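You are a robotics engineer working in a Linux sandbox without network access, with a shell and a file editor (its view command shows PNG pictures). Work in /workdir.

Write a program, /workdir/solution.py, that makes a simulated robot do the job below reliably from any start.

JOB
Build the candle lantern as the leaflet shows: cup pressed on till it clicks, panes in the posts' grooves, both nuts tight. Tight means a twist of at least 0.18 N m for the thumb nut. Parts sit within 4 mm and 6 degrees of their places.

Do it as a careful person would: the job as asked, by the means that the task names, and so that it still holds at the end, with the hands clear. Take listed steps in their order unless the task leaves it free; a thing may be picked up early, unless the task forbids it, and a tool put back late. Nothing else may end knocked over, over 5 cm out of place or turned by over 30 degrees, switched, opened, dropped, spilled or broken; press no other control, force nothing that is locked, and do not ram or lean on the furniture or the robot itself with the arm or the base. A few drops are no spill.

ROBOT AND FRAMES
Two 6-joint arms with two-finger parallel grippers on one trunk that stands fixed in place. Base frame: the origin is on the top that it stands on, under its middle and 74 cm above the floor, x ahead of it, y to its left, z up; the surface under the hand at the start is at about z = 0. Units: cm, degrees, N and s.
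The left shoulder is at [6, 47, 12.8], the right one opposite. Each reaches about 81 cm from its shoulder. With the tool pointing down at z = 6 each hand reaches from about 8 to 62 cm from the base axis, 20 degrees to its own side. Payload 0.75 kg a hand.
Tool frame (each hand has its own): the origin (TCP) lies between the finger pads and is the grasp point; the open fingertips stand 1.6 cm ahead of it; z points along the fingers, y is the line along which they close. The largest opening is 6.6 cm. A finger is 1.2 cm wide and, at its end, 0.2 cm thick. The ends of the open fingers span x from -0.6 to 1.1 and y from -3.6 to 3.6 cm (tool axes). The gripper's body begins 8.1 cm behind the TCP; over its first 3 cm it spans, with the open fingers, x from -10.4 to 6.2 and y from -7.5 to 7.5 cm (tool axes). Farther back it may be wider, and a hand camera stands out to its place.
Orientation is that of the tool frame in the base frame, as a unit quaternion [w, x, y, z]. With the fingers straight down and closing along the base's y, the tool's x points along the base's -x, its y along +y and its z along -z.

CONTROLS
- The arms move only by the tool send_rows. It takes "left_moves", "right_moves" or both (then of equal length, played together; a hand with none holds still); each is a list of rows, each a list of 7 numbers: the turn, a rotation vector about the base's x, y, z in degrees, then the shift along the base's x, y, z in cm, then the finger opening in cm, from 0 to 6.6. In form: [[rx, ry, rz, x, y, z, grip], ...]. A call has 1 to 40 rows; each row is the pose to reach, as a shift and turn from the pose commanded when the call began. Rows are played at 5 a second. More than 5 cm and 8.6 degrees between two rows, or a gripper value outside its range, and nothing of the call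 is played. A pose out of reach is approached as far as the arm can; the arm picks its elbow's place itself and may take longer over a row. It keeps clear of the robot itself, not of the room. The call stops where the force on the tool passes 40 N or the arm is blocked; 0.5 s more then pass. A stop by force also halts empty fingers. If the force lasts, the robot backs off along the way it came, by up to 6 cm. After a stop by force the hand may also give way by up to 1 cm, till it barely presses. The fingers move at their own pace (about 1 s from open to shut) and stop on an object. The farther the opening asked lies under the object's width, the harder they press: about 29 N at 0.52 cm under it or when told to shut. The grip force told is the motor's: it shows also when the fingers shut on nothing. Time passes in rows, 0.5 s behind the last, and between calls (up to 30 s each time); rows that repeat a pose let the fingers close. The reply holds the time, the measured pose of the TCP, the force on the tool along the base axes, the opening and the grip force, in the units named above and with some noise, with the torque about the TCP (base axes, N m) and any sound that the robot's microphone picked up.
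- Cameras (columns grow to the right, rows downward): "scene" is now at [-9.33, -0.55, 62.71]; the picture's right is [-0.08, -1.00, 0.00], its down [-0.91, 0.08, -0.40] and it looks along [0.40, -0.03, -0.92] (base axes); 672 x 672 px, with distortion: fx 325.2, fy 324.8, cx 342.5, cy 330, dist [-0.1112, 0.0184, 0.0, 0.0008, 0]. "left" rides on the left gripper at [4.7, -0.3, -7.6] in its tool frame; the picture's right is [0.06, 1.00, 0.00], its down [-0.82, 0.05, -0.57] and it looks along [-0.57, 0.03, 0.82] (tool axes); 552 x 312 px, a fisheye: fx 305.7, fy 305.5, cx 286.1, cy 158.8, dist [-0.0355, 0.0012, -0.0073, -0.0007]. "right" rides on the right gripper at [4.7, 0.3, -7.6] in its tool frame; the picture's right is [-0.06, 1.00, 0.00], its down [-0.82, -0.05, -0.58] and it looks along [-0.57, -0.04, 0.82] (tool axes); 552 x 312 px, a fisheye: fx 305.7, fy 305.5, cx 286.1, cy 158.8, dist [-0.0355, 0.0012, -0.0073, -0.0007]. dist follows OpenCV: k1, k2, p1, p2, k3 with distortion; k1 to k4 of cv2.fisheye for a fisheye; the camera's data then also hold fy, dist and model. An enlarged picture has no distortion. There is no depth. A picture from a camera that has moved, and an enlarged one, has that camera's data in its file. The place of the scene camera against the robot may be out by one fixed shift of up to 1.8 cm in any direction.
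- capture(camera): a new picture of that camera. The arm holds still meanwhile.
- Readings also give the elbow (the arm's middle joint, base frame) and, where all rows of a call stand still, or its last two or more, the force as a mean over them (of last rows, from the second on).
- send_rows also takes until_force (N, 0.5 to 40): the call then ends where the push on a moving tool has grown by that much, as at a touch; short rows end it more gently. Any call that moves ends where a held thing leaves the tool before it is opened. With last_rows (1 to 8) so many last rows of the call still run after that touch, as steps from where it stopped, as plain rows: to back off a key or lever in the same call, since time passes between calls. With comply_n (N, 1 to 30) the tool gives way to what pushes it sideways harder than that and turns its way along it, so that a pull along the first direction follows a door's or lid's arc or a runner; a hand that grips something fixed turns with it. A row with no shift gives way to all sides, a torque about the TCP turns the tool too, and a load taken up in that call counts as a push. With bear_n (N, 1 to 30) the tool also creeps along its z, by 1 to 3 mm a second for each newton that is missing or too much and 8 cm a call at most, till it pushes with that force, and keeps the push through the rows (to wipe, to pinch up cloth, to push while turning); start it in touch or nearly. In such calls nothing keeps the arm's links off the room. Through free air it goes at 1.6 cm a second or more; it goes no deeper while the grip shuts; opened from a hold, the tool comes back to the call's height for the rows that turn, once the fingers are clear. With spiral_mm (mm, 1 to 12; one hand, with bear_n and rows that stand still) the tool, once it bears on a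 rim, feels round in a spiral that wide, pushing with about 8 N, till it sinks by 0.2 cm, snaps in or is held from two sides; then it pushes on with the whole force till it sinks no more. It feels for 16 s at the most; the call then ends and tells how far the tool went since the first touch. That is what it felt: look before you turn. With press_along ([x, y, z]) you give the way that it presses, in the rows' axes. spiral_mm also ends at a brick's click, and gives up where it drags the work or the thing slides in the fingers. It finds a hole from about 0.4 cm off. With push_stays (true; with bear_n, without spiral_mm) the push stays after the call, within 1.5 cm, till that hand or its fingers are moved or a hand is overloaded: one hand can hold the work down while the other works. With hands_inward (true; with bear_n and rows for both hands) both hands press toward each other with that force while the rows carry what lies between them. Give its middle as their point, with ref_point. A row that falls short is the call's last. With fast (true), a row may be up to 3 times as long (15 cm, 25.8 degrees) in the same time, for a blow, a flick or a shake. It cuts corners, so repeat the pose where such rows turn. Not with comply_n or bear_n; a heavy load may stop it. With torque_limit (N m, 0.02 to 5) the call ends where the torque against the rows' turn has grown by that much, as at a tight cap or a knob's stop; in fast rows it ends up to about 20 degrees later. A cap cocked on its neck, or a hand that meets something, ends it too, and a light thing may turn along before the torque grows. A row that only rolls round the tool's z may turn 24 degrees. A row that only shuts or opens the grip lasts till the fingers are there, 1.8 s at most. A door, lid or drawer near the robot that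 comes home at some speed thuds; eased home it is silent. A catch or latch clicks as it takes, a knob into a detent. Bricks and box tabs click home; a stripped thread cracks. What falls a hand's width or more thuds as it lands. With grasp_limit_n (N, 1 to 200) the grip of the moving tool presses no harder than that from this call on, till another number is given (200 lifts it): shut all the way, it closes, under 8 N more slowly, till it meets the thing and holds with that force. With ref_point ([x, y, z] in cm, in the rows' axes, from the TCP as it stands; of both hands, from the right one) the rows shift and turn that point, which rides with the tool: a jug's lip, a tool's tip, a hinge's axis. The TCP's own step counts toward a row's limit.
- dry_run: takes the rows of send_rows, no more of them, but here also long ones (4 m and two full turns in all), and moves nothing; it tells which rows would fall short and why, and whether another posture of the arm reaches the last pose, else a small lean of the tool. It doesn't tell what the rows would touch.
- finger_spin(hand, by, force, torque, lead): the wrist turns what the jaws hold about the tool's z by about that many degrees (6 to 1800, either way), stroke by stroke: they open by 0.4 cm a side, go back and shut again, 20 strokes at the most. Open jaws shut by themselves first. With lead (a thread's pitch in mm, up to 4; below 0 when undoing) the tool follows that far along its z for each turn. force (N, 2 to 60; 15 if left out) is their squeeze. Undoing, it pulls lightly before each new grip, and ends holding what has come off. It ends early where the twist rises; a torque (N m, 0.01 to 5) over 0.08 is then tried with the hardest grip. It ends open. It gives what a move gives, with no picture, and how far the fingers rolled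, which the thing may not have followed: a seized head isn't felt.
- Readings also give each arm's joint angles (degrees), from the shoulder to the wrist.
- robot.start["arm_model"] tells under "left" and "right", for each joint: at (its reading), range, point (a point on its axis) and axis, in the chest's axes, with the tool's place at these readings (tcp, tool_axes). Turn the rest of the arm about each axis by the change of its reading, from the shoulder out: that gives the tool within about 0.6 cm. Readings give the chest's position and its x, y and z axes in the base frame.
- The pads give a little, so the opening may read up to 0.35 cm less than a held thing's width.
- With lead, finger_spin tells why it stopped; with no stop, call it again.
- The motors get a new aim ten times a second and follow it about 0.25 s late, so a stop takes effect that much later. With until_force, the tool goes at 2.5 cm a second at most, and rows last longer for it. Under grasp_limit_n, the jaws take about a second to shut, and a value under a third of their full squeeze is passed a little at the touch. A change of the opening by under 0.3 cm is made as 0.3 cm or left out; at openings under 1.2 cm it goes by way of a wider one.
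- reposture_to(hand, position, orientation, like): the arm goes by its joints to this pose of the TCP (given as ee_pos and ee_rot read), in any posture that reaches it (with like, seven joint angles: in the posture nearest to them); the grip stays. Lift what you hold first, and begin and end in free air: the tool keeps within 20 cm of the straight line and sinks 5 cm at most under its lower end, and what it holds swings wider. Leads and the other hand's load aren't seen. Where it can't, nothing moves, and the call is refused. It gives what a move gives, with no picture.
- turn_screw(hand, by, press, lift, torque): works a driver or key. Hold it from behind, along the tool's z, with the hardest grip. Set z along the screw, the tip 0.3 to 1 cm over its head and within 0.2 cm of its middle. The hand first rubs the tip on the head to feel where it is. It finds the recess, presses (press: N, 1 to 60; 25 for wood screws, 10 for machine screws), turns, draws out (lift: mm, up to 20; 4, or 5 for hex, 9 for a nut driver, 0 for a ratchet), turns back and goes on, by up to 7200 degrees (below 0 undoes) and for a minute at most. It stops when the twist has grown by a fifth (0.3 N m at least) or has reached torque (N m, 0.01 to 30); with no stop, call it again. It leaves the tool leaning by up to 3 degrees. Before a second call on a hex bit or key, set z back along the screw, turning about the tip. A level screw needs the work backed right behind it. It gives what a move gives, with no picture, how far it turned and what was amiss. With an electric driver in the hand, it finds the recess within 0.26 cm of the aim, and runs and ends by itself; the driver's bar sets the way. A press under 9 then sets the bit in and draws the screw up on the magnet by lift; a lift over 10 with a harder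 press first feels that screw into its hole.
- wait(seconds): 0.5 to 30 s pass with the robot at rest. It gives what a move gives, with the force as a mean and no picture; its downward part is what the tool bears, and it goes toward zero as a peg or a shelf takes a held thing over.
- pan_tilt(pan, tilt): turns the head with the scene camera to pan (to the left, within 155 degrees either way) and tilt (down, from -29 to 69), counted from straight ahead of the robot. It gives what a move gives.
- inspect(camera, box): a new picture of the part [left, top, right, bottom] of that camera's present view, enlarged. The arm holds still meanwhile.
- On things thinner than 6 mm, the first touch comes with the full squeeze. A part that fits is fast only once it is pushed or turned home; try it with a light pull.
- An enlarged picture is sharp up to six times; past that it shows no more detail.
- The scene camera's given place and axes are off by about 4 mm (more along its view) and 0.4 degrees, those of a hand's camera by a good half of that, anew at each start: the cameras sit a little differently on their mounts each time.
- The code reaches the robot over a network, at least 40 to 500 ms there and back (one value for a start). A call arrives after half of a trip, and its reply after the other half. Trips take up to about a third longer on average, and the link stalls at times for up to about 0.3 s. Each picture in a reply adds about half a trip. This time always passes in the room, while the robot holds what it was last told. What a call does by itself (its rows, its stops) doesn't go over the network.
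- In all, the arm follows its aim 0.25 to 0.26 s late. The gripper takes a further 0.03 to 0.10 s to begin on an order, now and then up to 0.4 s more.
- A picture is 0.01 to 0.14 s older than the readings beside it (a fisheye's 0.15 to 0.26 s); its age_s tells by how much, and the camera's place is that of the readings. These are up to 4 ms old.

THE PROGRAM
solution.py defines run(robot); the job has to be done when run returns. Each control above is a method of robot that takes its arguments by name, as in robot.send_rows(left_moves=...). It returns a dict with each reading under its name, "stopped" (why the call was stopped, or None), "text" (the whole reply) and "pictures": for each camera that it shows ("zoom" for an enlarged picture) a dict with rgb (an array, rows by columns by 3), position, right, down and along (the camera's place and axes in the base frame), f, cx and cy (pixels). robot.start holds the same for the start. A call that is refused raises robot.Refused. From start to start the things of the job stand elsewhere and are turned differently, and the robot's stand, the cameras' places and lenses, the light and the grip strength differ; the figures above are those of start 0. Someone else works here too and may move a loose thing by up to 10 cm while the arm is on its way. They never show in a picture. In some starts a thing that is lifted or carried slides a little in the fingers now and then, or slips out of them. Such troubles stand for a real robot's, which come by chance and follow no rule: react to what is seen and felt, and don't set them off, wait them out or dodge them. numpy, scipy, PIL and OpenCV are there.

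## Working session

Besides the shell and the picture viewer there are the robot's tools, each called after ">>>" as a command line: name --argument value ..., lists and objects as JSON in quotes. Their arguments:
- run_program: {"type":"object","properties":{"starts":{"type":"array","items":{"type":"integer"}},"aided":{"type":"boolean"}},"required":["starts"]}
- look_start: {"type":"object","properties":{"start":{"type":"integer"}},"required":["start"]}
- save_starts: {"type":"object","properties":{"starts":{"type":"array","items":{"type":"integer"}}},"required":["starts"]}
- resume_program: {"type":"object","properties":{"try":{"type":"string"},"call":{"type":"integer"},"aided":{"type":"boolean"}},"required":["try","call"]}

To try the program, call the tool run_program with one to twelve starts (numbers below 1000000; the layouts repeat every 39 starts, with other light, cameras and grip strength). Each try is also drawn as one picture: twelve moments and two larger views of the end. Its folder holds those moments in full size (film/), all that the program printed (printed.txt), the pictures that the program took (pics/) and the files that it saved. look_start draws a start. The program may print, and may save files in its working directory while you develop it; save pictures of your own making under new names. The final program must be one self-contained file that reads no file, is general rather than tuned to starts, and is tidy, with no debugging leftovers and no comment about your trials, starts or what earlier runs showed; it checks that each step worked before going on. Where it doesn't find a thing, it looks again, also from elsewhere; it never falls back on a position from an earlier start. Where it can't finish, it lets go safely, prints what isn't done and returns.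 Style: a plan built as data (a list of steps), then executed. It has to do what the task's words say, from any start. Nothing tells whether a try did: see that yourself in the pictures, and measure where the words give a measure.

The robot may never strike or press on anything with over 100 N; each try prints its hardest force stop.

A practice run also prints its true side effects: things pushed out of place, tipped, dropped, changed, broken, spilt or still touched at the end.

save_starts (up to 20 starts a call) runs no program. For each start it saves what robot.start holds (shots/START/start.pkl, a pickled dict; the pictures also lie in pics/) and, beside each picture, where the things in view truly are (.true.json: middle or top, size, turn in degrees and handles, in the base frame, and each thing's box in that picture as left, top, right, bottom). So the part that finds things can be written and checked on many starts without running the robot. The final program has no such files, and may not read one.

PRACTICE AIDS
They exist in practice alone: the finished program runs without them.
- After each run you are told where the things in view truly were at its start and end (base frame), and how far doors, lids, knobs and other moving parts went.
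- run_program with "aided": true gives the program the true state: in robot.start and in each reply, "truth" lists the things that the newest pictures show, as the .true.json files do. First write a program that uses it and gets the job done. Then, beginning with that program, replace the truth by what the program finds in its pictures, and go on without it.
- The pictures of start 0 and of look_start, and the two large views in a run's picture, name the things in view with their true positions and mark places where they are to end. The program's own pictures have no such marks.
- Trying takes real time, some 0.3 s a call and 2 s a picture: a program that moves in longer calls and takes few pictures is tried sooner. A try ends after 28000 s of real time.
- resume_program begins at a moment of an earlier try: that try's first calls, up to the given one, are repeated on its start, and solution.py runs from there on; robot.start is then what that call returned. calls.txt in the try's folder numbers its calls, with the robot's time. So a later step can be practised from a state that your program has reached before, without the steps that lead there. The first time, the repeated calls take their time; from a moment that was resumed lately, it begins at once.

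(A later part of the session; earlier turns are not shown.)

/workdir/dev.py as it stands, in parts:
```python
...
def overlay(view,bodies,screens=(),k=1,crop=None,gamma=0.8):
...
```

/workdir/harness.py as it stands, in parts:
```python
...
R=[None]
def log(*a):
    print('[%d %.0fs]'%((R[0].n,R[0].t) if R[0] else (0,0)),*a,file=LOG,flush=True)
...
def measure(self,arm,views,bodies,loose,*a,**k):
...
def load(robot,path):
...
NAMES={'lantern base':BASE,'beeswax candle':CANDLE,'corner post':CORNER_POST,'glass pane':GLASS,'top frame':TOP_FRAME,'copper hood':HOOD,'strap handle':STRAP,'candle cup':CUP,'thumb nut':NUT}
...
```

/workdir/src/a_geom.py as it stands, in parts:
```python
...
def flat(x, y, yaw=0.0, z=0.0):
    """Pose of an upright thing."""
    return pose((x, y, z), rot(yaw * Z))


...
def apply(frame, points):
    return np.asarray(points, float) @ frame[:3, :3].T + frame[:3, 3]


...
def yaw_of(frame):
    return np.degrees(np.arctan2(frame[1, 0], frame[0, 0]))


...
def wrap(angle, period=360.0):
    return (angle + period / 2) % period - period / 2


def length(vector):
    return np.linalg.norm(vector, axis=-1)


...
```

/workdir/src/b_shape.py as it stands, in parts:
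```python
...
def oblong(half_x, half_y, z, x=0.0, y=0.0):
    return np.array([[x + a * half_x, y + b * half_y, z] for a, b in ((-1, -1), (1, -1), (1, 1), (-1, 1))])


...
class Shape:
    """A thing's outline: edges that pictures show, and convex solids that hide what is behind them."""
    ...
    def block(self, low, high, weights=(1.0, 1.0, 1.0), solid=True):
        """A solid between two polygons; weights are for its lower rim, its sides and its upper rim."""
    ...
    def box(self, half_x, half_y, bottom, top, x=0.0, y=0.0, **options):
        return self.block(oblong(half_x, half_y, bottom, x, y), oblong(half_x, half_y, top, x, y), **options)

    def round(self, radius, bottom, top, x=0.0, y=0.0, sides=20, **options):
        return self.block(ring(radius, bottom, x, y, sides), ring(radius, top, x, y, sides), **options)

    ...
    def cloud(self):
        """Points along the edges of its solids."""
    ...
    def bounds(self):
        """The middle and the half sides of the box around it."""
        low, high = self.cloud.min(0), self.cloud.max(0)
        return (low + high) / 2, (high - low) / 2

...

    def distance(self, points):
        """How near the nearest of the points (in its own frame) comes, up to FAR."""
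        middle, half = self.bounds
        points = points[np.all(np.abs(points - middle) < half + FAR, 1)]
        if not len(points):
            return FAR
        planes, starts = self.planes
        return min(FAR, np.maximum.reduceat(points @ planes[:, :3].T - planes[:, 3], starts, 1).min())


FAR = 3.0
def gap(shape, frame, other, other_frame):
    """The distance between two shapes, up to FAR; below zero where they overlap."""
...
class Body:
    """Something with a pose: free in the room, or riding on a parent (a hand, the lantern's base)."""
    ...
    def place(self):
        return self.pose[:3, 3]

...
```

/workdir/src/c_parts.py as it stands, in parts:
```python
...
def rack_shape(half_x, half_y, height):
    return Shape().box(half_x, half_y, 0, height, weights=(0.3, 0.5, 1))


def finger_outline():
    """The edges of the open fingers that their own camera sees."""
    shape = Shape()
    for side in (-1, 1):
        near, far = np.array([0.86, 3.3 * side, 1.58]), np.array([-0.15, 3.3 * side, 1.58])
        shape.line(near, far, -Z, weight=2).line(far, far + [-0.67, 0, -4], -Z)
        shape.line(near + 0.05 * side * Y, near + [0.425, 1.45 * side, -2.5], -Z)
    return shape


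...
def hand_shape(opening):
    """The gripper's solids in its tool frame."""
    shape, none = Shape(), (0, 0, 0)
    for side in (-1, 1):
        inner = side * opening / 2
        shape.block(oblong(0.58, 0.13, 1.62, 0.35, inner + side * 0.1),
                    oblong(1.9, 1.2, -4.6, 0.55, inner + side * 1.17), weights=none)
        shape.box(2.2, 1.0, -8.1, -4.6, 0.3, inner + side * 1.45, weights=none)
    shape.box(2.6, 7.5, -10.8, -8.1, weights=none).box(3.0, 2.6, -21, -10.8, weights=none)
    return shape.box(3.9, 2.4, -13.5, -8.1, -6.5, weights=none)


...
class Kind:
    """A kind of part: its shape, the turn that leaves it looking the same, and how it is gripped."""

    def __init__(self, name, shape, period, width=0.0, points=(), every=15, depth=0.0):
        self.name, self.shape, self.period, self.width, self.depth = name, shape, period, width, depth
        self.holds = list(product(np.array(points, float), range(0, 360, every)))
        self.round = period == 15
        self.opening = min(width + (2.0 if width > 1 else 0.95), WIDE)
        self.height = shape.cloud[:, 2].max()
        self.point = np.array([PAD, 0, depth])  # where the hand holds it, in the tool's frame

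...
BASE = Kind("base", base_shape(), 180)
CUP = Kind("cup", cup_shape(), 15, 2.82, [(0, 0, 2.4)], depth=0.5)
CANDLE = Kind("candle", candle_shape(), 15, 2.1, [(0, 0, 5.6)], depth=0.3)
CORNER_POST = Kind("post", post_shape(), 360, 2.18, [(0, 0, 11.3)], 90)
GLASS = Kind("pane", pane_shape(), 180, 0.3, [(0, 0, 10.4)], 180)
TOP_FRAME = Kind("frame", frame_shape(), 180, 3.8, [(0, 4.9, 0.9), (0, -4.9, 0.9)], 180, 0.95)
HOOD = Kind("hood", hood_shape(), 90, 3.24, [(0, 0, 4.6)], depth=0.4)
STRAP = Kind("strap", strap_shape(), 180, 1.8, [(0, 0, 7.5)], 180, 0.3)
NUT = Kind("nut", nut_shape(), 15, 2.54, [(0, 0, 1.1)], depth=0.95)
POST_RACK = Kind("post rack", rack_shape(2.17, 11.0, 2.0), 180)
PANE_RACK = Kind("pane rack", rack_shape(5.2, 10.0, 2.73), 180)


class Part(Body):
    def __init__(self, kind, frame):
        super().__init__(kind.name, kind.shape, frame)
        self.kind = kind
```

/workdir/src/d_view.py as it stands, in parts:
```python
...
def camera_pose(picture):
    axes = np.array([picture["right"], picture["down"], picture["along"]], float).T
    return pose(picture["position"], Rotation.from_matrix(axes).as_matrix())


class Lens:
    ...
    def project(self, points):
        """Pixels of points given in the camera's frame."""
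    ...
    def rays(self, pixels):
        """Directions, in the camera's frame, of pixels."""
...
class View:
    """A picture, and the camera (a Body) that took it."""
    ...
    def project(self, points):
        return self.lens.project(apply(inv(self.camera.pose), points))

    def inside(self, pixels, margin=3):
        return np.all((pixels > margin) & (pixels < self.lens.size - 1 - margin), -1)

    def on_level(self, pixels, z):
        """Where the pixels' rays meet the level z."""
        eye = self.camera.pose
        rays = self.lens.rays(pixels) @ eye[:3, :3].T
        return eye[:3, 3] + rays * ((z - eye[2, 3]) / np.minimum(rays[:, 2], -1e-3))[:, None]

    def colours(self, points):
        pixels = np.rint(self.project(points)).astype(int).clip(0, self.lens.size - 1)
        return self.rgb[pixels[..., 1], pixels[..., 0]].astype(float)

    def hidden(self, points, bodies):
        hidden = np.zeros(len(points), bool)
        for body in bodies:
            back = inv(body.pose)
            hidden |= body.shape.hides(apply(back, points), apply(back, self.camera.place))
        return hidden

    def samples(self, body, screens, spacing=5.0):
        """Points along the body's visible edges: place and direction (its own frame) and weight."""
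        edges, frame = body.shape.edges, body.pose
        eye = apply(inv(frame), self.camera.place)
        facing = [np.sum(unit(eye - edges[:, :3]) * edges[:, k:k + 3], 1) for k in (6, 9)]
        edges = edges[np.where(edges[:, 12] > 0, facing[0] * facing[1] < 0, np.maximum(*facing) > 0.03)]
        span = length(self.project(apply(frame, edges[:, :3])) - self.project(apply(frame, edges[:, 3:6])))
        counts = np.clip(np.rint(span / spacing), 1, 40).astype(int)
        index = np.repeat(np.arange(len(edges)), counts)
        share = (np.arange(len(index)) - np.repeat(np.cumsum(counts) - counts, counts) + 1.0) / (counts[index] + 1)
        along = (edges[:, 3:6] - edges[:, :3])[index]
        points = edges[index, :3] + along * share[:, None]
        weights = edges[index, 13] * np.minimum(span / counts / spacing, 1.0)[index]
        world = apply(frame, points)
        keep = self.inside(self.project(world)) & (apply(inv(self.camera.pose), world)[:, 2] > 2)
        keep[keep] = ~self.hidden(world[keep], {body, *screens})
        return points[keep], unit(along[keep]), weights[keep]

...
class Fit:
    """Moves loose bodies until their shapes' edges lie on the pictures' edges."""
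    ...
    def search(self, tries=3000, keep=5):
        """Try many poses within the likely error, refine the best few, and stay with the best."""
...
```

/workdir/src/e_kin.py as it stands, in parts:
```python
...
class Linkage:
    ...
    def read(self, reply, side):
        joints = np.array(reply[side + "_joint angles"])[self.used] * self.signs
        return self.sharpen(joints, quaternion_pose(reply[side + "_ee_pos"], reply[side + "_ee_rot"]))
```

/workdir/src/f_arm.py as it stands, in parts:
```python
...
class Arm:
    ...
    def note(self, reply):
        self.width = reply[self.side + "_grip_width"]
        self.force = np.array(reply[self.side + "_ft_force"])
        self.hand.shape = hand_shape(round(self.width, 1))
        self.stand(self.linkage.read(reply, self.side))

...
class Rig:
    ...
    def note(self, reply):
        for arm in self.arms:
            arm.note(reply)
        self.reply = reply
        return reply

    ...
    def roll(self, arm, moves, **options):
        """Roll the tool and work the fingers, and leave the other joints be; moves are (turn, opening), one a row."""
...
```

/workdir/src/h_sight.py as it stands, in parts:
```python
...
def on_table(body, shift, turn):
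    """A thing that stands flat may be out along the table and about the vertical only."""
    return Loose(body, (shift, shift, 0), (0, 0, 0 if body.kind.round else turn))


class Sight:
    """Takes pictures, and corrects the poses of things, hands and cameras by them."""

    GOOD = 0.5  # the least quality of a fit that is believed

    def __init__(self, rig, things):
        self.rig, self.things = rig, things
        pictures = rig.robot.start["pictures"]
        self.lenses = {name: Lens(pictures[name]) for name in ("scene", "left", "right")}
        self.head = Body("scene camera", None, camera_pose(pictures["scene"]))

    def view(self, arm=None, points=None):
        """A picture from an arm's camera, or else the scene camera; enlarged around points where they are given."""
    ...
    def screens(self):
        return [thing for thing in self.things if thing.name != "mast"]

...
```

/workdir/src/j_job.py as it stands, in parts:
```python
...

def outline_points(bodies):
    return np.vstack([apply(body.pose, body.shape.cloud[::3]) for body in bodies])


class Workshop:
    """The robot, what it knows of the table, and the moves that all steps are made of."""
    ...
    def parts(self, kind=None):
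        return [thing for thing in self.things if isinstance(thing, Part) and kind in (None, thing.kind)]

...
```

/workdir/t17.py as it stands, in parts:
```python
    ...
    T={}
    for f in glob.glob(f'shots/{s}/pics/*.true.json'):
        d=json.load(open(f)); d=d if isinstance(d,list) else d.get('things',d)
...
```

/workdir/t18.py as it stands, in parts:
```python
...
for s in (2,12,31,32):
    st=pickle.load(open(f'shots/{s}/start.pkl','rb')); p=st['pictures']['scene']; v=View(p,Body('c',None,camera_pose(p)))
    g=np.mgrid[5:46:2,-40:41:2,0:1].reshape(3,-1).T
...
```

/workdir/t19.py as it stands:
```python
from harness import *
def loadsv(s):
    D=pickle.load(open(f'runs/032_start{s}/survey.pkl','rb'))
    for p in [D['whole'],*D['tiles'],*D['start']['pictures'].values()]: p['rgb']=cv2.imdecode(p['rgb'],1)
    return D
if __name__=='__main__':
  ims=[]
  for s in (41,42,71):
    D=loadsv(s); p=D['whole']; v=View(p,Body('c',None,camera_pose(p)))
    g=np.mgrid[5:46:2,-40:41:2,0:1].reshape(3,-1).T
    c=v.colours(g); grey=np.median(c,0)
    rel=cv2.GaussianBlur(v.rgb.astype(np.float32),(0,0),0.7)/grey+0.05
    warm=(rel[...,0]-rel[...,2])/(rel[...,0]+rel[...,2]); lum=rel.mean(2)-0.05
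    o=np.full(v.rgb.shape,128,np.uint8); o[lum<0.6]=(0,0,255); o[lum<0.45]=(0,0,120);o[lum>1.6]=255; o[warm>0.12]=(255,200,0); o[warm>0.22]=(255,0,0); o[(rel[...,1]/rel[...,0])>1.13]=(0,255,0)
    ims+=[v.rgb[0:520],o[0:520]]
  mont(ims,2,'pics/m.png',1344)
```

```bash
cd /workdir && python - <<'EOF'
import re
p='src/b_shape.py'; s=open(p).read()
s=s.replace('''    def distance(self, points):
        """How near the nearest of the points (in its own frame) comes, up to FAR."""
        middle, half = self.bounds
        points = points[np.all(np.abs(points - middle) < half + FAR, 1)]
        if not len(points):
            return FAR
        planes, starts = self.planes
        return min(FAR, np.maximum.reduceat(points @ planes[:, :3].T - planes[:, 3], starts, 1).min())
''','''    def distances(self, points):
        planes, starts = self.planes
        return np.maximum.reduceat(points @ planes[:, :3].T - planes[:, 3], starts, 1).min(1)

    def distance(self, points):
        """How near the nearest of the points (in its own frame) comes, up to FAR."""
        middle, half = self.bounds
        points = points[np.all(np.abs(points - middle) < half + FAR, 1)]
        return min(FAR, self.distances(points).min()) if len(points) else FAR

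    @cached_property
    def filling(self):
        """Points spread through its solids."""
        middle, half = self.bounds
        points = middle + half * np.random.default_rng(0).uniform(-1, 1, (6000, 3))
        return points[self.distances(points) < 0][:64]
''')
open(p,'w').write(s)
p='src/c_parts.py'; s=open(p).read()
s=s.replace('''def finger_outline():''','''def leaflet_shape():
    return Shape().block(oblong(0.4, 21, 0, 0.4), oblong(0.4, 21, 25.9, 14.9), weights=(0.3, 1, 1))


def finger_outline():''')
s=s.replace('''    shape.box(2.6, 7.5, -10.8, -8.1, weights=none).box(3.0, 2.6, -21, -10.8, weights=none)
    return shape.box(3.9, 2.4, -13.5, -8.1, -6.5, weights=none)''','''    shape.box(2.6, 7.5, -10.8, -8.1, weights=none).box(3.0, 2.6, -21, -10.8, weights=none)
    return shape.box(3.9, 2.4, -13.5, -8.1, -6.5, weights=none).box(1.5, 1.3, -10.6, -7.4, 4.7, weights=none)''')
s=s.replace('''    def __init__(self, name, shape, period, width=0.0, points=(), every=15, depth=0.0):
        self.name, self.shape, self.period, self.width, self.depth = name, shape, period, width, depth
''','''    def __init__(self, name, shape, period, width=0.0, points=(), every=15, depth=0.0, tint="warm", stock=()):
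        self.name, self.shape, self.period, self.width, self.depth = name, shape, period, width, depth
        self.tint, self.stock = tint, stock  # of a rack: the kind and the pose of each part in it
''')
s=s.replace('''180, 1.8, [(0, 0, 7.5)], 180, 0.3)''','''180, 1.8, [(0, 0, 7.5)], 180, 0.3, "black")''')
s=s.replace('''POST_RACK = Kind("post rack", rack_shape(2.17, 11.0, 2.0), 180)
PANE_RACK = Kind("pane rack", rack_shape(5.2, 10.0, 2.73), 180)
''','''POST_RACK = Kind("post rack", rack_shape(2.17, 11.0, 2.0), 180,
                 stock=[(CORNER_POST, flat(0, 5.6 * k - 8.4, z=2.0)) for k in range(4)])
PANE_RACK = Kind("pane rack", rack_shape(5.2, 10.0, 2.73), 180,
                 stock=[(GLASS, flat(0, 5.0 * k - 7.5, z=0.5)) for k in range(4)])
LEAFLET = Kind("leaflet", leaflet_shape(), 360, tint="white")
LARGE = (TOP_FRAME, BASE, PANE_RACK, POST_RACK)
SMALL = (HOOD, STRAP, CUP, CANDLE, NUT, NUT)
''')
s=s.replace('''    def __init__(self, kind, frame):
        super().__init__(kind.name, kind.shape, frame)''','''    def __init__(self, kind, frame, parent=None):
        super().__init__(kind.name, kind.shape, frame, parent)''')
open(p,'w').write(s)
p='src/d_view.py'; s=open(p).read()
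s=s.replace('''    def colours(self, points):
        pixels = np.rint(self.project(points)).astype(int).clip(0, self.lens.size - 1)
        return self.rgb[pixels[..., 1], pixels[..., 0]].astype(float)
''','''    def read(self, layer, points):
        """What a layer as large as the picture holds at the points' pixels."""
        pixels = np.rint(self.project(points)).astype(int).clip(0, self.lens.size - 1)
        return layer[pixels[..., 1], pixels[..., 0]]

    def shows(self, points, screens=()):
        shown = self.inside(self.project(points)) & (apply(inv(self.camera.pose), points)[:, 2] > 2)
        shown[shown] = ~self.hidden(points[shown], screens)
        return shown

    def cover(self, bodies):
        """The pixels that the bodies fill."""
        layer = np.zeros(self.rgb.shape[:2], np.uint8)
        for body in bodies:
            for corners in () if body.shape.clear else body.shape.corners:
                points = apply(inv(self.camera.pose) @ body.pose, corners)
                pixels = self.lens.project(points[points[:, 2] > 0.2 * length(points)])
                if len(pixels) > 2:
                    cv2.fillConvexPoly(layer, cv2.convexHull(np.rint(pixels).astype(np.int32)), 1)
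        return cv2.dilate(layer, np.ones((3, 3), np.uint8)) > 0

    def tint(self, name, screens):
        """The pixels that are warm, black or white against the grey of the table."""
        table = np.mgrid[4:56:1.5, -42:43:1.5, 0:1].reshape(3, -1).T
        grey = np.median(self.read(self.rgb, table[self.shows(table, screens)]), 0) + 1
        light = cv2.GaussianBlur(self.rgb.astype(np.float32), (0, 0), 0.7) / grey + 0.05
        warm = light[..., 0] > 1.45 * light[..., 2]
        return {"warm": warm, "black": (light.mean(2) < 0.6) & ~warm, "white": light.min(2) > 1.4}[name]
''')
s=s.replace('''        world = apply(frame, points)
        keep = self.inside(self.project(world)) & (apply(inv(self.camera.pose), world)[:, 2] > 2)
        keep[keep] = ~self.hidden(world[keep], {body, *screens})
''','''        keep = self.shows(apply(frame, points), {body, *screens})
''')
open(p,'w').write(s)
p='src/h_sight.py'; s=open(p).read()
s+='''
    def guesses(self, view, kind, count=5):
        """Poses at which a kind of thing fills a patch of its colour that nothing known accounts for."""
        covered, tint = view.cover(self.things), view.tint(kind.tint, self.things)
        free = tint & ~covered
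        fill = np.where(covered, 0.3, tint)
        yaws = [0] if kind.round else np.arange(-kind.period / 2, kind.period / 2, 6)
        step = np.clip(kind.shape.bounds[1][:2].max() / 6, 0.5, 2.0) * (0.5 if kind is STRAP else 1)
        places = np.mgrid[-8:70:step, -64:64:step, 0:1].reshape(3, -1).T
        places = places[view.shows(places)]
        middle, half = kind.shape.bounds
        rim = oblong(half[0] + 0.9, half[1] + 0.9, 0.8, *middle[:2])
        rim = np.concatenate(np.linspace(rim, np.roll(rim, 1, 0), 6, endpoint=False))
        found = []
        for yaw in yaws:
            inner, outer = [apply(flat(0, 0, yaw), points) for points in (kind.shape.filling, rim)]
            likely = places[view.read(free, places[:, None] + inner[:6]).sum(1) > 1]
            scores = (view.read(fill, likely[:, None] + inner).mean(1)
                      - 0.7 * view.read(free, likely[:, None] + outer).mean(1))
            found += [(scores[k], *likely[k, :2], yaw) for k in np.argsort(-scores)[:300] if scores[k] > 0.35]
        frames = []
        for _, x, y, yaw in sorted(found, reverse=True):
            frame = flat(x, y, yaw)
            if all(length((x, y) - other[:2, 3]) > 2.5 * step or abs(wrap(yaw - yaw_of(other), kind.period)) > 15
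                   for other in frames) and all(gap(kind.shape, frame, thing.shape, thing.pose) > -1.0
                                                for thing in self.things if isinstance(thing, Part)):
                frames.append(frame)
                if len(frames) == count:
                    break
        return frames

    def find(self, arm, view, kind):
        """Look in a view for one more thing of a kind, and make sure of it in an enlarged picture."""
        ranked = []
        for frame in self.guesses(view, kind):
            part = Part(kind, frame)
            fit = Fit([view], [part], [on_table(part, 0.7, 3)], self.screens()).search(800, 2)
            ranked.append((fit.quality() - 0.002 * len(ranked), part))
        for quality, part in sorted(ranked, key=lambda item: -item[0])[:2]:
            if quality > 0.3 and self.measure(arm, [self.view(arm, outline_points([part]))], [part],
                                              [on_table(part, 0.4, 1.5)]):
                self.things.append(part)
                return part
        return None
'''
s=s.replace('''class Sight:''','''def outline_points(bodies):
    return np.vstack([apply(body.pose, body.shape.cloud[::3]) for body in bodies])


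class Sight:''')
open(p,'w').write(s)
p='src/j_job.py'; s=open(p).read()
s=s.replace('''def outline_points(bodies):
    return np.vstack([apply(body.pose, body.shape.cloud[::3]) for body in bodies])


''','')
open(p,'w').write(s)
EOF
cat > t21.py <<'EOF'
# offline survey on shots (whole picture only; zoom = same picture)
from harness import *
import harness
harness.log=lambda *a:None
Sight.measure=harness._measure
class Bot:
    def __init__(s,st): s.start=st
def truths(s):
    T={}
    for f in glob.glob(f'shots/{s}/pics/*.true.json'):
        for t in json.load(open(f))['things']: T[(t['name'],tuple(np.round(t['centre'][:2])))]=t
    return list(T.values())
if __name__=='__main__':
  for s in map(int,sys.argv[1:]):
    st=pickle.load(open(f'shots/{s}/start.pkl','rb')); shop=Workshop(Bot(st)); S=shop.sight; t0=time.time()
    v=View(st['pictures']['scene'],S.head); S.view=lambda *a:v
    T=truths(s); out=[]
    def stock(rack):
        for k,l in rack.kind.stock: shop.things.append(Part(k,l,rack))
    for k in (LEAFLET,*LARGE,*SMALL):
        p=S.find(None,v,k)
        if p is None: out.append(k.name+':NONE'); continue
        stock(p)
        nm={POST_RACK:CORNER_POST,PANE_RACK:GLASS}.get(k,k); tr=[t for t in T if NAMES[t['name']] is nm]
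        if k is LEAFLET: out.append('L%d,%d'%tuple(p.place[:2])); continue
        if not tr: out.append(k.name+':notruth'); continue
        c=np.array([t['centre'][:2] for t in tr]); c=c.mean(0)[None] if nm is not k else c
        e=length(c-p.place[:2]); i=e.argmin(); ey=0 if k.round else abs(wrap(yaw_of(p.pose)-(tr[i]['yaw'] if nm is k else 0),k.period))
        if e[i]>1.8 or ey>4: out.append('%s:ERR %.1f %.0f'%(k.name,e[i],ey))
    print(s,'%.1fs'%(time.time()-t0),out,flush=True)
    cv2.imwrite(f'/tmp/sv{s}.png',overlay(v,shop.parts(),S.screens())[60:560,:,::-1])
EOF
(python t21.py $(seq 0 19) > /tmp/a.txt & python t21.py $(seq 20 38) > /tmp/b.txt; wait); cat /tmp/a.txt /tmp/b.txt
```

```text
0 7.3s ['leaflet:NONE', 'pane rack:NONE']
1 7.3s ['leaflet:NONE', 'pane rack:NONE', 'post rack:ERR 55.2 3', 'nut:NONE']
2 6.9s ['leaflet:NONE', 'pane rack:NONE', 'post rack:ERR 4.4 61', 'candle:NONE']
3 7.3s ['leaflet:NONE', 'pane rack:NONE']
4 7.0s ['leaflet:NONE', 'pane rack:NONE']
5 7.4s ['leaflet:NONE', 'pane rack:NONE']
6 6.7s ['leaflet:NONE', 'pane rack:ERR 51.5 1', 'post rack:NONE']
7 6.6s ['leaflet:NONE', 'nut:ERR 1.9 0']
8 6.6s ['leaflet:NONE', 'base:ERR 2.0 1', 'pane rack:NONE', 'post rack:ERR 2.0 1', 'candle:ERR 2.1 0', 'nut:NONE', 'nut:NONE']
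9 7.1s ['leaflet:NONE', 'pane rack:NONE']
10 7.3s ['leaflet:NONE', 'pane rack:NONE', 'post rack:NONE', 'hood:ERR 1.8 0', 'strap:ERR 2.2 1', 'nut:NONE']
11 6.6s ['leaflet:NONE', 'pane rack:NONE']
12 7.2s ['leaflet:NONE', 'post rack:NONE']
13 6.6s ['leaflet:NONE', 'pane rack:NONE', 'post rack:ERR 2.1 0', 'candle:NONE']
14 7.0s ['leaflet:NONE', 'pane rack:NONE']
15 7.2s ['leaflet:NONE', 'pane rack:ERR 23.2 0', 'post rack:NONE', 'nut:ERR 30.6 0', 'nut:NONE']
16 6.4s ['leaflet:NONE', 'pane rack:NONE', 'nut:NONE']
17 6.9s ['leaflet:NONE', 'pane rack:NONE', 'hood:ERR 0.5 9']
18 6.7s ['leaflet:NONE', 'pane rack:NONE', 'post rack:NONE']
19 6.0s ['leaflet:NONE', 'pane rack:NONE']
20 8.0s ['leaflet:NONE', 'pane rack:NONE', 'strap:ERR 2.9 2', 'nut:ERR 2.5 0', 'nut:NONE']
21 6.8s ['leaflet:NONE', 'pane rack:NONE']
22 6.8s ['leaflet:NONE', 'pane rack:NONE', 'post rack:ERR 55.3 1']
23 7.3s ['L64,0', 'pane rack:NONE', 'post rack:ERR 55.4 0']
24 7.4s ['leaflet:NONE', 'pane rack:NONE', 'nut:NONE', 'nut:NONE']
25 7.0s ['leaflet:NONE', 'pane rack:NONE', 'post rack:NONE', 'nut:ERR 21.0 0']
26 7.2s ['leaflet:NONE', 'pane rack:NONE']
27 7.3s ['leaflet:NONE', 'pane rack:NONE', 'post rack:ERR 55.4 1']
28 7.5s ['leaflet:NONE', 'pane rack:NONE', 'nut:ERR 1.8 0']
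29 7.6s ['leaflet:NONE', 'pane rack:NONE', 'post rack:ERR 55.4 0']
30 7.0s ['leaflet:NONE', 'pane rack:NONE']
31 6.8s ['leaflet:NONE', 'pane rack:ERR 95.6 90']
32 6.5s ['leaflet:NONE', 'pane rack:NONE', 'post rack:ERR 2.0 1']
33 6.9s ['leaflet:NONE', 'pane rack:ERR 43.8 90']
34 7.3s ['leaflet:NONE', 'pane rack:NONE', 'post rack:ERR 54.8 0', 'nut:NONE']
35 7.0s ['leaflet:NONE', 'pane rack:NONE', 'post rack:ERR 55.4 1']
36 6.7s ['leaflet:NONE', 'frame:ERR 1.9 1', 'base:ERR 1.9 0', 'pane rack:NONE', 'post rack:ERR 2.2 1', 'strap:ERR 2.4 0', 'candle:ERR 2.0 0', 'nut:NONE']
37 7.9s ['leaflet:NONE', 'pane rack:NONE', 'post rack:NONE', 'strap:ERR 2.1 0', 'nut:ERR 1.9 0']
38 6.7s ['L63,9', 'pane rack:ERR 58.9 65', 'post rack:ERR 56.6 0', 'hood:ERR 1.9 1', 'nut:ERR 2.4 0']
```

```bash
cd /workdir && python - <<'EOF'
p='src/h_sight.py'; s=open(p).read()
a=s.index('    def find(self, arm, view, kind):')
s=s[:a]+'''    def find(self, arm, view, kind):
        """Look in a view for one more thing of a kind, and make sure of it in an enlarged picture."""
        ranked = []
        for score, frame in self.guesses(view, kind):
            part = Part(kind, frame)
            bodies = [part, *[Part(*item, part) for item in kind.stock]]
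            fit = Fit([view], bodies, [on_table(part, 0.8, 3)], self.screens()).search(800, 2)
            ranked.append((fit.quality() + score, bodies))
            log(kind.name, round(score, 2), round(fit.quality(), 2), frame[:2, 3], yaw_of(frame).round(), part.place[:2])
        for _, bodies in sorted(ranked, key=lambda item: -item[0])[:2]:
            close = self.view(arm, outline_points(bodies))
            if self.measure(arm, [close], bodies, [on_table(bodies[0], 0.4, 1.5)], least=0.4):
                self.things += bodies
                return bodies[0]
        return None
'''
s=s.replace('''        for _, x, y, yaw in sorted(found, reverse=True):''','''        for score, x, y, yaw in sorted(found, reverse=True):''')
s=s.replace('''                   for other in frames) and''','''                   for _, other in frames) and''')
s=s.replace("frames.append(frame)","frames.append((score, frame))")
open(p,'w').write(s)
EOF
cat > t22.py <<'EOF'
from t19 import *
import harness
class Bot:
    def __init__(s,st): s.start=st
harness.LOG=sys.stdout; os.chdir('/tmp'); os.makedirs('ov',exist_ok=True)
class N: n=0;t=0
R[0]=N()
def setup(s):
    os.chdir('/workdir'); D=loadsv(s); os.chdir('/tmp'); shop=Workshop(Bot(D['start'])); S=shop.sight; shop.rig.note(D['reply']); S.head.pose=camera_pose(D['whole'])
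    v=View(D['whole'],S.head); tiles=[View(p,S.head) for p in D['tiles']]
    def view(arm=None,points=None):
        R[0].n+=1
        if points is None: return v
        px=v.project(points); lo,hi=px.min(0),px.max(0); side=np.clip((hi-lo).max()+24,112,672); c=np.clip((lo+hi-side)/2,0,672-side)
        k=672/side; r=v.lens.rays([c+side/2])[0]; f=v.lens.focal[0]*k*0.95; cx=336-f*r[:2]/r[2]
        u=np.stack(np.meshgrid(np.arange(672),np.arange(672)),-1); d=np.dstack([(u+0.5-cx)/f,np.ones((672,672))])
        im=cv2.remap(v.rgb,v.lens.project(d).astype(np.float32),None,cv2.INTER_CUBIC)
        for t in tiles:
            q=t.lens.project(d).astype(np.float32); m=t.inside(q,1); im[m]=cv2.remap(t.rgb,q,None,cv2.INTER_CUBIC)[m]
        return View(dict(rgb=im,f=f,cx=cx[0],cy=cx[1]),S.head)
    S.view=view
    return D,shop,S,v
if __name__=='__main__':
  for s in map(int,sys.argv[1:]):
    D,shop,S,v=setup(s)
    for k in (LEAFLET,*LARGE,*SMALL): S.find(None,v,k)
EOF
python t22.py 41 | cut -c1-170
```

```text
[0 0s] leaflet 0.72 0.28 [64. 10.] -138.0 [63.98 11.55]
[0 0s] leaflet 0.7 0.21 [62.  4.] -156.0 [62.08  5.12]
[0 0s] leaflet 0.69 0.21 [62.  4.] -120.0 [62.24  4.52]
[0 0s] leaflet 0.68 0.34 [64.  8.] 174.0 [63.9   7.68]
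[0 0s] leaflet 0.66 0.23 [64. 14.] -114.0 [64.49 15.56]
[1 0s] look - FAIL leaflet 0.25/167 | hand  | leaflet [0. 0. 0. 0. 0. 0.] 0.4s
[2 0s] look - FAIL leaflet 0.18/213 | hand  | leaflet [0. 0. 0. 0. 0. 0.] 0.4s
[2 0s] frame 0.84 0.92 [18.67 29.33] -6.0 [17.96 29.28]
[2 0s] frame 0.82 0.61 [30.33  9.33] 0.0 [29.85  9.33]
[2 0s] frame 0.72 0.9 [18.67 29.33] 12.0 [17.97 29.27]
[2 0s] frame 0.67 0.14 [28.67  9.33] 54.0 [29.81 10.69]
[2 0s] frame 0.66 0.21 [28.67  7.67] 24.0 [28.35  7.51]
[3 0s] look - OK frame 0.58/490 | hand  | frame [-0.07 -0.02  0.   -0.    0.   -0.09] 0.4s
[3 0s] base 0.84 0.84 [28.67  9.33] 0.0 [29.51  9.3 ]
[3 0s] base 0.7 0.82 [30.33  9.33] -18.0 [29.55  9.31]
[3 0s] base 0.68 0.82 [33.67  9.33] 0.0 [29.63  9.31]
[3 0s] base 0.64 0.32 [32.    7.67] 18.0 [29.94  7.4 ]
[3 0s] base 0.64 0.38 [45.33 34.33] 84.0 [45.56 33.82]
[4 0s] look - OK base 0.59/421 | hand  | base [-0.07 -0.03  0.   -0.   -0.   -0.08] 0.4s
[4 0s] pane rack 0.65 0.34 [48.67 29.33] 72.0 [48.24 28.69]
[4 0s] pane rack 0.65 0.18 [ 27. -64.] -84.0 [ 28.84 -63.07]
[4 0s] pane rack 0.63 0.36 [42.   34.33] -24.0 [43.37 34.93]
[4 0s] pane rack 0.62 0.43 [43.67 31.  ] 0.0 [44.82 30.6 ]
[4 0s] pane rack 0.62 0.25 [ 38.67 -20.67] -48.0 [ 39.68 -19.78]
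[5 0s] look - FAIL pane rack 0.19/188 pane 0.30/165 pane 0.26/166 pane 0.16/167 pane 0.20/168 | hand  | pane rack [0. 0. 0. 0. 0. 0.] 0.7s
[6 0s] look - FAIL pane rack 0.09/196 pane 0.12/180 pane 0.46/179 pane 0.26/179 pane 0.20/179 | hand  | pane rack [0. 0. 0. 0. 0. 0.] 0.7s
[6 0s] post rack 0.81 0.34 [ 37.83 -23.67] 0.0 [ 37.29 -23.52]
[6 0s] post rack 0.75 0.7 [43.33 33.17] 6.0 [42.73 32.72]
[6 0s] post rack 0.74 0.39 [48.83 27.67] -66.0 [48.93 27.44]
[6 0s] post rack 0.7 0.34 [48.83 33.17] -66.0 [48.38 33.68]
[6 0s] post rack 0.68 0.26 [ 37.83 -21.83] -18.0 [ 37.69 -21.86]
[7 0s] look - OK post rack 0.48/104 post 0.61/208 post 0.63/212 post 0.56/213 post 0.53/214 | hand  | post rack [-0.01 -0.03  0.    0.    0.   -0.46] 0.7s
[7 0s] hood 1.0 0.86 [ 28.4 -14.6] 27.0 [ 28.36 -14.59]
[7 0s] hood 1.0 0.61 [ 28.4 -14.6] 9.0 [ 28.31 -14.66]
[7 0s] hood 0.91 0.39 [ 27.75 -14.6 ] -45.0 [ 28.26 -14.58]
[7 0s] hood 0.87 0.34 [ 27.75 -14.6 ] -9.0 [ 28.28 -14.6 ]
[7 0s] hood 0.84 0.26 [ 27.1 -14.6] -27.0 [ 25.37 -14.8 ]
[8 0s] look - OK hood 0.75/351 | hand  | hood [ 0.01 -0.06 -0.   -0.   -0.   -2.25] 0.4s
[8 0s] strap 0.81 0.84 [ 37.27 -39.75] -30.0 [ 37.45 -39.8 ]
[8 0s] strap 0.61 0.31 [ 37.27 -38.13] -12.0 [ 37.58 -38.38]
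[8 0s] strap 0.59 0.15 [69.6  55.63] -66.0 [70.08 55.24]
[8 0s] strap 0.59 0.22 [68.79 53.21] -60.0 [69.51 52.64]
[8 0s] strap 0.57 0.19 [68.79 58.87] -66.0 [68.15 59.28]
[9 0s] look - OK strap 0.63/286 | hand  | strap [ 0.09 -0.02  0.   -0.   -0.    0.27] 0.5s
[9 0s] cup 1.0 0.78 [  7.  -15.5] 0.0 [  6.81 -15.5 ]
[9 0s] cup 0.89 0.77 [  6.  -16.5] 0.0 [  6.8  -15.52]
[9 0s] cup 0.82 0.77 [  6.  -14.5] 0.0 [  6.8  -15.48]
[9 0s] cup 0.77 0.77 [  5.  -15.5] 0.0 [  6.78 -15.5 ]
[9 0s] cup 0.75 0.56 [63. 12.] 0.0 [63.39 12.  ]
[10 0s] look - OK cup 0.76/229 | hand  | cup [-0.01 -0.01 -0.   -0.    0.    0.  ] 0.5s
[10 0s] candle 0.74 0.43 [ 50.5 -61. ] 0.0 [ 50.62 -60.94]
[10 0s] candle 0.72 0.23 [ 41.5 -13. ] 0.0 [ 41.33 -13.9 ]
[10 0s] candle 0.71 0.38 [ 36.5 -13. ] 0.0 [ 36.53 -12.74]
[10 0s] candle 0.69 0.72 [57. 10.] 0.0 [57.08 10.06]
[10 0s] candle 0.69 0.53 [57.  -0.5] 0.0 [57.06 -0.13]
[11 0s] look - OK candle 0.48/85 | hand  | candle [-0.11 -0.01 -0.    0.    0.   -0.  ] 0.3s
[11 0s] nut 1.0 0.9 [ 15.  -32.5] 0.0 [ 15.03 -32.63]
[11 0s] nut 0.98 0.92 [ 22.5 -30.5] 0.0 [ 22.2 -30.5]
[11 0s] nut 0.91 0.47 [63.5 13.5] 0.0 [63.5 13.3]
[11 0s] nut 0.87 0.51 [ 46. -19.] 0.0 [ 46.07 -18.81]
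[11 0s] nut 0.85 0.46 [ 46.  -13.5] 0.0 [ 45.99 -13.65]
[12 0s] look - OK nut 0.83/80 | hand  | nut [-0.01 -0.    0.   -0.   -0.   -0.  ] 0.3s
[12 0s] nut 1.0 0.9 [ 15.  -32.5] 0.0 [ 15.03 -32.63]
[12 0s] nut 0.91 0.47 [63.5 13.5] 0.0 [63.5 13.3]
[12 0s] nut 0.87 0.51 [ 46. -19.] 0.0 [ 46.07 -18.81]
[12 0s] nut 0.85 0.46 [ 46.  -13.5] 0.0 [ 45.99 -13.65]
[12 0s] nut 0.81 0.44 [ 41.5 -29. ] 0.0 [ 41.37 -28.99]
[13 0s] look - OK nut 0.83/86 | hand  | nut [-0.    0.01  0.   -0.   -0.    0.  ] 0.4s
```

```bash
cd /workdir && python - <<'EOF'
p='src/d_view.py'; s=open(p).read()
a=s.index('    def tint(self, name, screens):'); b=s.index('    def hidden(self')
s=s[:a]+'''    def tint(self, name, screens):
        """The pixels of a colour, judged against the grey of the table."""
        table = np.mgrid[4:56:1.5, -42:43:1.5, 0:1].reshape(3, -1).T
        grey = np.median(self.read(self.rgb, table[self.shows(table, screens)]), 0) + 1
        light = cv2.GaussianBlur(self.rgb.astype(np.float32), (0, 0), 0.7) / grey + 0.05
        warm, dark = light[..., 0] > 1.45 * light[..., 2], light.mean(2) < 0.6
        return {"warm": warm, "black": dark & ~warm, "white": light.min(2) > 1.4,
                "grey": (light.max(2) < 1.18 * light.min(2)) & ~dark & (light.min(2) < 1.6),
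                "glassy": warm | dark | (light[..., 1] > 1.08 * light[..., 0])}[name]

    def patch(self, layer):
        """The pixels around the largest patch of a layer."""
        layer = cv2.morphologyEx(layer.astype(np.uint8), cv2.MORPH_OPEN, np.ones((5, 5), np.uint8))
        outlines = cv2.findContours(layer, cv2.RETR_EXTERNAL, cv2.CHAIN_APPROX_NONE)[0]
        return max(outlines, key=cv2.contourArea)[:, 0] if outlines else np.zeros((0, 2))

'''+s[b:]
open(p,'w').write(s)
p='src/c_parts.py'; s=open(p).read()
s=s.replace('''PANE_RACK = Kind("pane rack", rack_shape(5.2, 10.0, 2.73), 180,
''','''PANE_RACK = Kind("pane rack", rack_shape(5.2, 10.0, 2.73), 180, tint="glassy",
''')
s=s.replace('''LEAFLET = Kind("leaflet", leaflet_shape(), 360, tint="white")
LARGE = (TOP_FRAME, BASE, PANE_RACK, POST_RACK)''','''LARGE = (TOP_FRAME, BASE, POST_RACK, PANE_RACK)''')
s=s.replace('''oblong(0.4, 21, 0, 0.4), oblong(0.4, 21, 25.9, 14.9), weights=(0.3, 1, 1))''','''oblong(0.6, 21.3, 0, 0.4), oblong(0.6, 21.3, 26, 14.9), weights=(0, 0, 0))''')
open(p,'w').write(s)
p='src/h_sight.py'; s=open(p).read()
s=s.replace('''    def guesses(self''','''    def find_table(self, view):
        """Note the table's outline, and the leaflet that stands on it."""
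        rim = view.on_level(view.patch(view.tint("grey", self.things)), 0)
        self.table = cv2.convexHull(rim[:, :2].astype(np.float32))
        sheet = view.patch(view.tint("white", self.things))
        if len(sheet) > 200:
            left, right = view.on_level([sheet[np.argmax(sheet @ way)] for way in ((-1, 1), (1, 1))], 0)
            yaw = np.degrees(np.arctan2(right[0] - left[0], left[1] - right[1]))
            self.things.append(Body("leaflet", leaflet_shape(), flat(*(left + right)[:2] / 2, yaw)))

    def over_table(self, place, margin=0.0):
        return cv2.pointPolygonTest(self.table, (float(place[0]), float(place[1])), True) > margin

    def guesses(self''')
s=s.replace('''places = places[view.shows(places)]''','''places = places[view.shows(places) & np.array([self.over_table(place, 1.0) for place in places])]''')
s=s.replace('''np.mgrid[-8:70:step, -64:64:step, 0:1]''','''np.mgrid[-12:72:step, -70:70:step, 0:1]''')
s=s.replace('''        self.head = Body("scene camera", None, camera_pose(pictures["scene"]))
''','''        self.head = Body("scene camera", None, camera_pose(pictures["scene"]))
        self.table = None
''')
open(p,'w').write(s)
EOF
sed -i 's/    for k in (LEAFLET,\*LARGE,\*SMALL): S.find(None,v,k)/    S.find_table(v); print(cv2.approxPolyDP(S.table,2,True).ravel().round(),fmt(S.things[-1].pose))\n    for k in (*LARGE,*SMALL): S.find(None,v,k)\n    cv2.imwrite("\/tmp\/sv%d.png"%s,np.where(v.cover(S.things)[...,None],v.rgb\/\/2+np.uint8([0,0,100]),v.rgb)[60:520,:,::-1])/' t22.py
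python t22.py 41 | cut -c1-150 | grep -v "^\[. 0s\] \(frame\|base\|hood\|cup\) " ; python t22.py 39 42 71 | cut -c1-150 | grep "look\|^\[ *[-0-9]*\. "
```

```text
[ 69.  69.  12.  71. -11.  42. -10. -42.  14. -60.  48. -61.  79. -57.  81.  45.] (54.89 7.61 0.00 y0.4 l0.0)
[1 0s] look - OK frame 0.57/490 | hand  | frame [-0.06 -0.02  0.    0.    0.   -0.09] 0.5s
[2 0s] look - OK base 0.58/421 | hand  | base [-0.09 -0.04  0.   -0.   -0.   -0.07] 0.4s
[2 0s] post rack 0.79 0.31 [ 37.5  -22.33] -6.0 [ 37.79 -23.61]
[2 0s] post rack 0.77 0.34 [48.5  27.17] -72.0 [48.84 27.22]
[2 0s] post rack 0.74 0.72 [43.   32.67] 0.0 [42.63 32.65]
[2 0s] post rack 0.69 0.37 [48.5 40. ] -60.0 [47.57 41.58]
[2 0s] post rack 0.67 0.25 [50.33 40.  ] 72.0 [50.71 39.05]
[3 0s] look - OK post rack 0.49/104 post 0.61/208 post 0.64/212 post 0.56/213 post 0.53/214 | hand  | post rack [0.09 0.04 0.   0.   0.   0.4 ] 0.7s
[3 0s] pane rack 0.63 0.63 [ 38.   -21.67] -6.0 [ 40.75 -22.13]
[3 0s] pane rack 0.61 0.22 [ 44.67 -31.67] 54.0 [ 43.99 -29.43]
[3 0s] pane rack 0.6 0.25 [69.67 55.  ] 30.0 [70.37 54.14]
[3 0s] pane rack 0.59 0.28 [ 36.33 -21.67] -24.0 [ 36.85 -22.02]
[3 0s] pane rack 0.59 0.16 [ 49.67 -31.67] 24.0 [ 49.74 -30.15]
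[4 0s] look - OK pane rack 0.54/192 pane 0.43/173 pane 0.27/171 pane 0.43/171 pane 0.30/171 | hand  | pane rack [0.08 0.17 0.   0.   0.   0.77] 0.8s
[5 0s] look - OK hood 0.74/351 | hand  | hood [ 0.02 -0.03 -0.   -0.   -0.   -0.41] 0.5s
[5 0s] strap 0.82 0.84 [ 37.31 -40.09] -30.0 [ 37.46 -39.81]
[5 0s] strap 0.62 0.21 [69.64 57.72] -66.0 [69.56 57.64]
[5 0s] strap 0.62 0.19 [68.83 53.67] -60.0 [69.58 52.98]
[5 0s] strap 0.61 0.17 [67.22 56.91] -90.0 [66.92 56.97]
[5 0s] strap 0.57 0.18 [69.64 49.63] -90.0 [69.74 50.08]
[6 0s] look - OK strap 0.63/287 | hand  | strap [ 0.08 -0.01  0.   -0.   -0.    0.3 ] 0.4s
[7 0s] look - OK cup 0.76/229 | hand  | cup [-0.01 -0.01 -0.   -0.    0.    0.  ] 0.4s
[7 0s] candle 0.66 0.04 [17.5 69.5] 0.0 [17.49 69.59]
[7 0s] candle 0.65 0.4 [ 49.  -59.5] 0.0 [ 49.11 -59.42]
[7 0s] candle 0.63 0.11 [ 18.5 -59. ] 0.0 [ 18.53 -58.98]
[7 0s] candle 0.6 0.06 [19.  69.5] 0.0 [19.27 69.42]
[7 0s] candle 0.59 0.08 [42.5 68. ] 0.0 [42.57 68.  ]
[8 0s] look - FAIL candle 0.31/102 | hand  | candle [0. 0. 0. 0. 0. 0.] 0.4s
[9 0s] look - FAIL candle 0.10/98 | hand  | candle [0. 0. 0. 0. 0. 0.] 0.4s
[9 0s] nut 1.0 0.9 [ 15.  -32.5] 0.0 [ 15.03 -32.63]
[9 0s] nut 0.98 0.92 [ 22.5 -30.5] 0.0 [ 22.2 -30.5]
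[9 0s] nut 0.59 0.9 [ 21.  -30.5] 0.0 [ 22.14 -30.51]
[9 0s] nut 0.55 0.19 [ 49.5 -20.5] 0.0 [ 49.66 -20.13]
[9 0s] nut 0.52 0.13 [ 51. -21.] 0.0 [ 50.97 -21.08]
[10 0s] look - OK nut 0.83/80 | hand  | nut [-0.01 -0.    0.   -0.   -0.   -0.  ] 0.4s
[10 0s] nut 1.0 0.9 [ 15.  -32.5] 0.0 [ 15.03 -32.63]
[10 0s] nut 0.55 0.19 [ 49.5 -20.5] 0.0 [ 49.66 -20.13]
[10 0s] nut 0.52 0.13 [ 51. -21.] 0.0 [ 50.97 -21.08]
[10 0s] nut 0.51 0.87 [ 14.  -33.5] 0.0 [ 14.99 -32.67]
[10 0s] nut 0.51 0.89 [ 15.5 -34. ] 0.0 [ 15.05 -32.67]
[11 0s] look - OK nut 0.83/86 | hand  | nut [-0.    0.01  0.   -0.   -0.    0.  ] 0.4s
[ 66.  64. -14.  64. -15. -64.   7. -75.  73. -63.  76. -50.  76.  40.] (52.51 1.76 0.00 y-8.7 l0.0)
[1 0s] look - OK frame 0.89/475 | hand  | frame [-0.   -0.02  0.    0.    0.   -0.08] 0.5s
[2 0s] look - OK base 0.85/403 | hand  | base [-0.   -0.01 -0.    0.    0.   -0.03] 0.4s
[3 0s] look - OK post rack 0.63/104 post 0.65/212 post 0.73/212 post 0.74/213 post 0.56/213 | hand  | post rack [0.07 0.02 0.   0.   0.   0.46] 0.8s
[4 0s] look - FAIL pane rack 0.08/179 pane 0.05/150 pane 0.08/150 pane 0.07/150 pane 0.25/150 | hand  | pane rack [0. 0. 0. 0. 0. 0.] 0.7s
[5 0s] look - FAIL pane rack 0.37/124 pane 0.01/53 pane 0.02/78 pane 0.07/113 pane 0.28/147 | hand  | pane rack [0. 0. 0. 0. 0. 0.] 0.7s
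[6 0s] look - OK hood 0.78/388 | hand  | hood [-0.04  0.04  0.   -0.    0.   -1.3 ] 0.5s
[7 0s] look - OK strap 0.65/356 | hand  | strap [ 0.11 -0.07 -0.    0.    0.    0.29] 0.5s
[8 0s] look - OK cup 0.72/170 | hand  | cup [-0.09 -0.05  0.   -0.    0.   -0.  ] 0.4s
[9 0s] look - OK candle 0.77/90 | hand  | candle [-0.04 -0.04  0.    0.    0.   -0.  ] 0.4s
[10 0s] look - OK nut 0.83/78 | hand  | nut [ 0.    0.03 -0.    0.    0.   -0.  ] 0.4s
[11 0s] look - OK nut 0.87/79 | hand  | nut [ 0.   -0.01 -0.   -0.   -0.   -0.  ] 0.4s
[ 82. -54.  84. -47.  73.  73.  10.  74.  -6.  41.  -6. -41.  16. -55.] (61.38 10.90 0.00 y0.3 l0.0)
[12 0s] look - OK frame 0.82/464 | hand  | frame [-0.02  0.01 -0.   -0.    0.   -0.35] 0.5s
[13 0s] look - OK base 0.80/432 | hand  | base [ 0.02 -0.   -0.   -0.    0.   -0.22] 0.4s
[14 0s] look - OK post rack 0.67/101 post 0.61/208 post 0.71/210 post 0.77/211 post 0.72/211 | hand  | post rack [ 0.07  0.04 -0.   -0.    0.   -0.52]
[15 0s] look - OK pane rack 0.53/192 pane 0.32/171 pane 0.25/170 pane 0.37/169 pane 0.37/169 | hand  | pane rack [ 0.04  0.22 -0.   -0.    0.   -0.83]
[16 0s] look - OK hood 0.76/374 | hand  | hood [-0.02  0.02  0.   -0.    0.    2.11] 0.5s
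[17 0s] look - OK strap 0.65/351 | hand  | strap [ 0.09 -0.07  0.    0.    0.    0.18] 0.4s
[18 0s] look - OK cup 0.77/138 | hand  | cup [ 0.06  0.05  0.   -0.    0.    0.  ] 0.4s
[19 0s] look - OK candle 0.75/93 | hand  | candle [ 0.02 -0.01  0.   -0.    0.   -0.  ] 0.4s
[20 0s] look - OK nut 0.83/80 | hand  | nut [-0.02  0.   -0.   -0.    0.    0.  ] 0.4s
[21 0s] look - OK nut 0.78/73 | hand  | nut [-0.03 -0.05 -0.   -0.   -0.   -0.  ] 0.3s
[ 81. -54.  82. -17.  73.  76.  11.  76. -10.  42. -10. -42.  18. -56.  48. -57.] (60.46 14.66 0.00 y3.3 l0.0)
[22 0s] look - FAIL frame 0.36/481 | hand  | frame [0. 0. 0. 0. 0. 0.] 0.4s
[23 0s] look - FAIL frame 0.39/485 | hand  | frame [0. 0. 0. 0. 0. 0.] 0.5s
[24 0s] look - OK base 0.41/418 | hand  | base [ 0.   -0.12  0.    0.    0.    0.02] 0.4s
[25 0s] look - FAIL post rack 0.17/78 post 0.39/271 post 0.31/223 post 0.15/219 post 0.17/217 | hand  | post rack [0. 0. 0. 0. 0. 0.] 0.7s
[26 0s] look - OK post rack 0.48/95 post 0.08/221 post 0.08/223 post 0.07/223 post 0.06/208 | hand  | post rack [ 0.12 -0.01  0.   -0.    0.   -0.14] 
[27 0s] look - FAIL pane rack 0.24/192 pane 0.41/171 pane 0.27/171 pane 0.42/170 pane 0.38/170 | hand  | pane rack [0. 0. 0. 0. 0. 0.] 0.7s
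[28 0s] look - FAIL pane rack 0.27/181 pane 0.27/165 pane 0.33/166 pane 0.18/167 pane 0.23/168 | hand  | pane rack [0. 0. 0. 0. 0. 0.] 0.7s
[29 0s] look - OK hood 0.57/271 | hand  | hood [ 0.11 -0.01  0.    0.    0.   -2.55] 0.4s
[30 0s] look - OK strap 0.57/400 | hand  | strap [-0.01 -0.04  0.   -0.   -0.    0.06] 0.5s
[31 0s] look - OK cup 0.71/139 | hand  | cup [0.34 0.27 0.   0.   0.   0.  ] 0.4s
[32 0s] look - OK candle 0.57/87 | hand  | candle [-0.07 -0.09 -0.   -0.   -0.    0.  ] 0.4s
[33 0s] look - OK nut 0.79/81 | hand  | nut [-0.01  0.01  0.   -0.   -0.    0.  ] 0.4s
[34 0s] look - OK nut 0.77/68 | hand  | nut [-0.06 -0.01  0.   -0.   -0.   -0.  ] 0.4s
```

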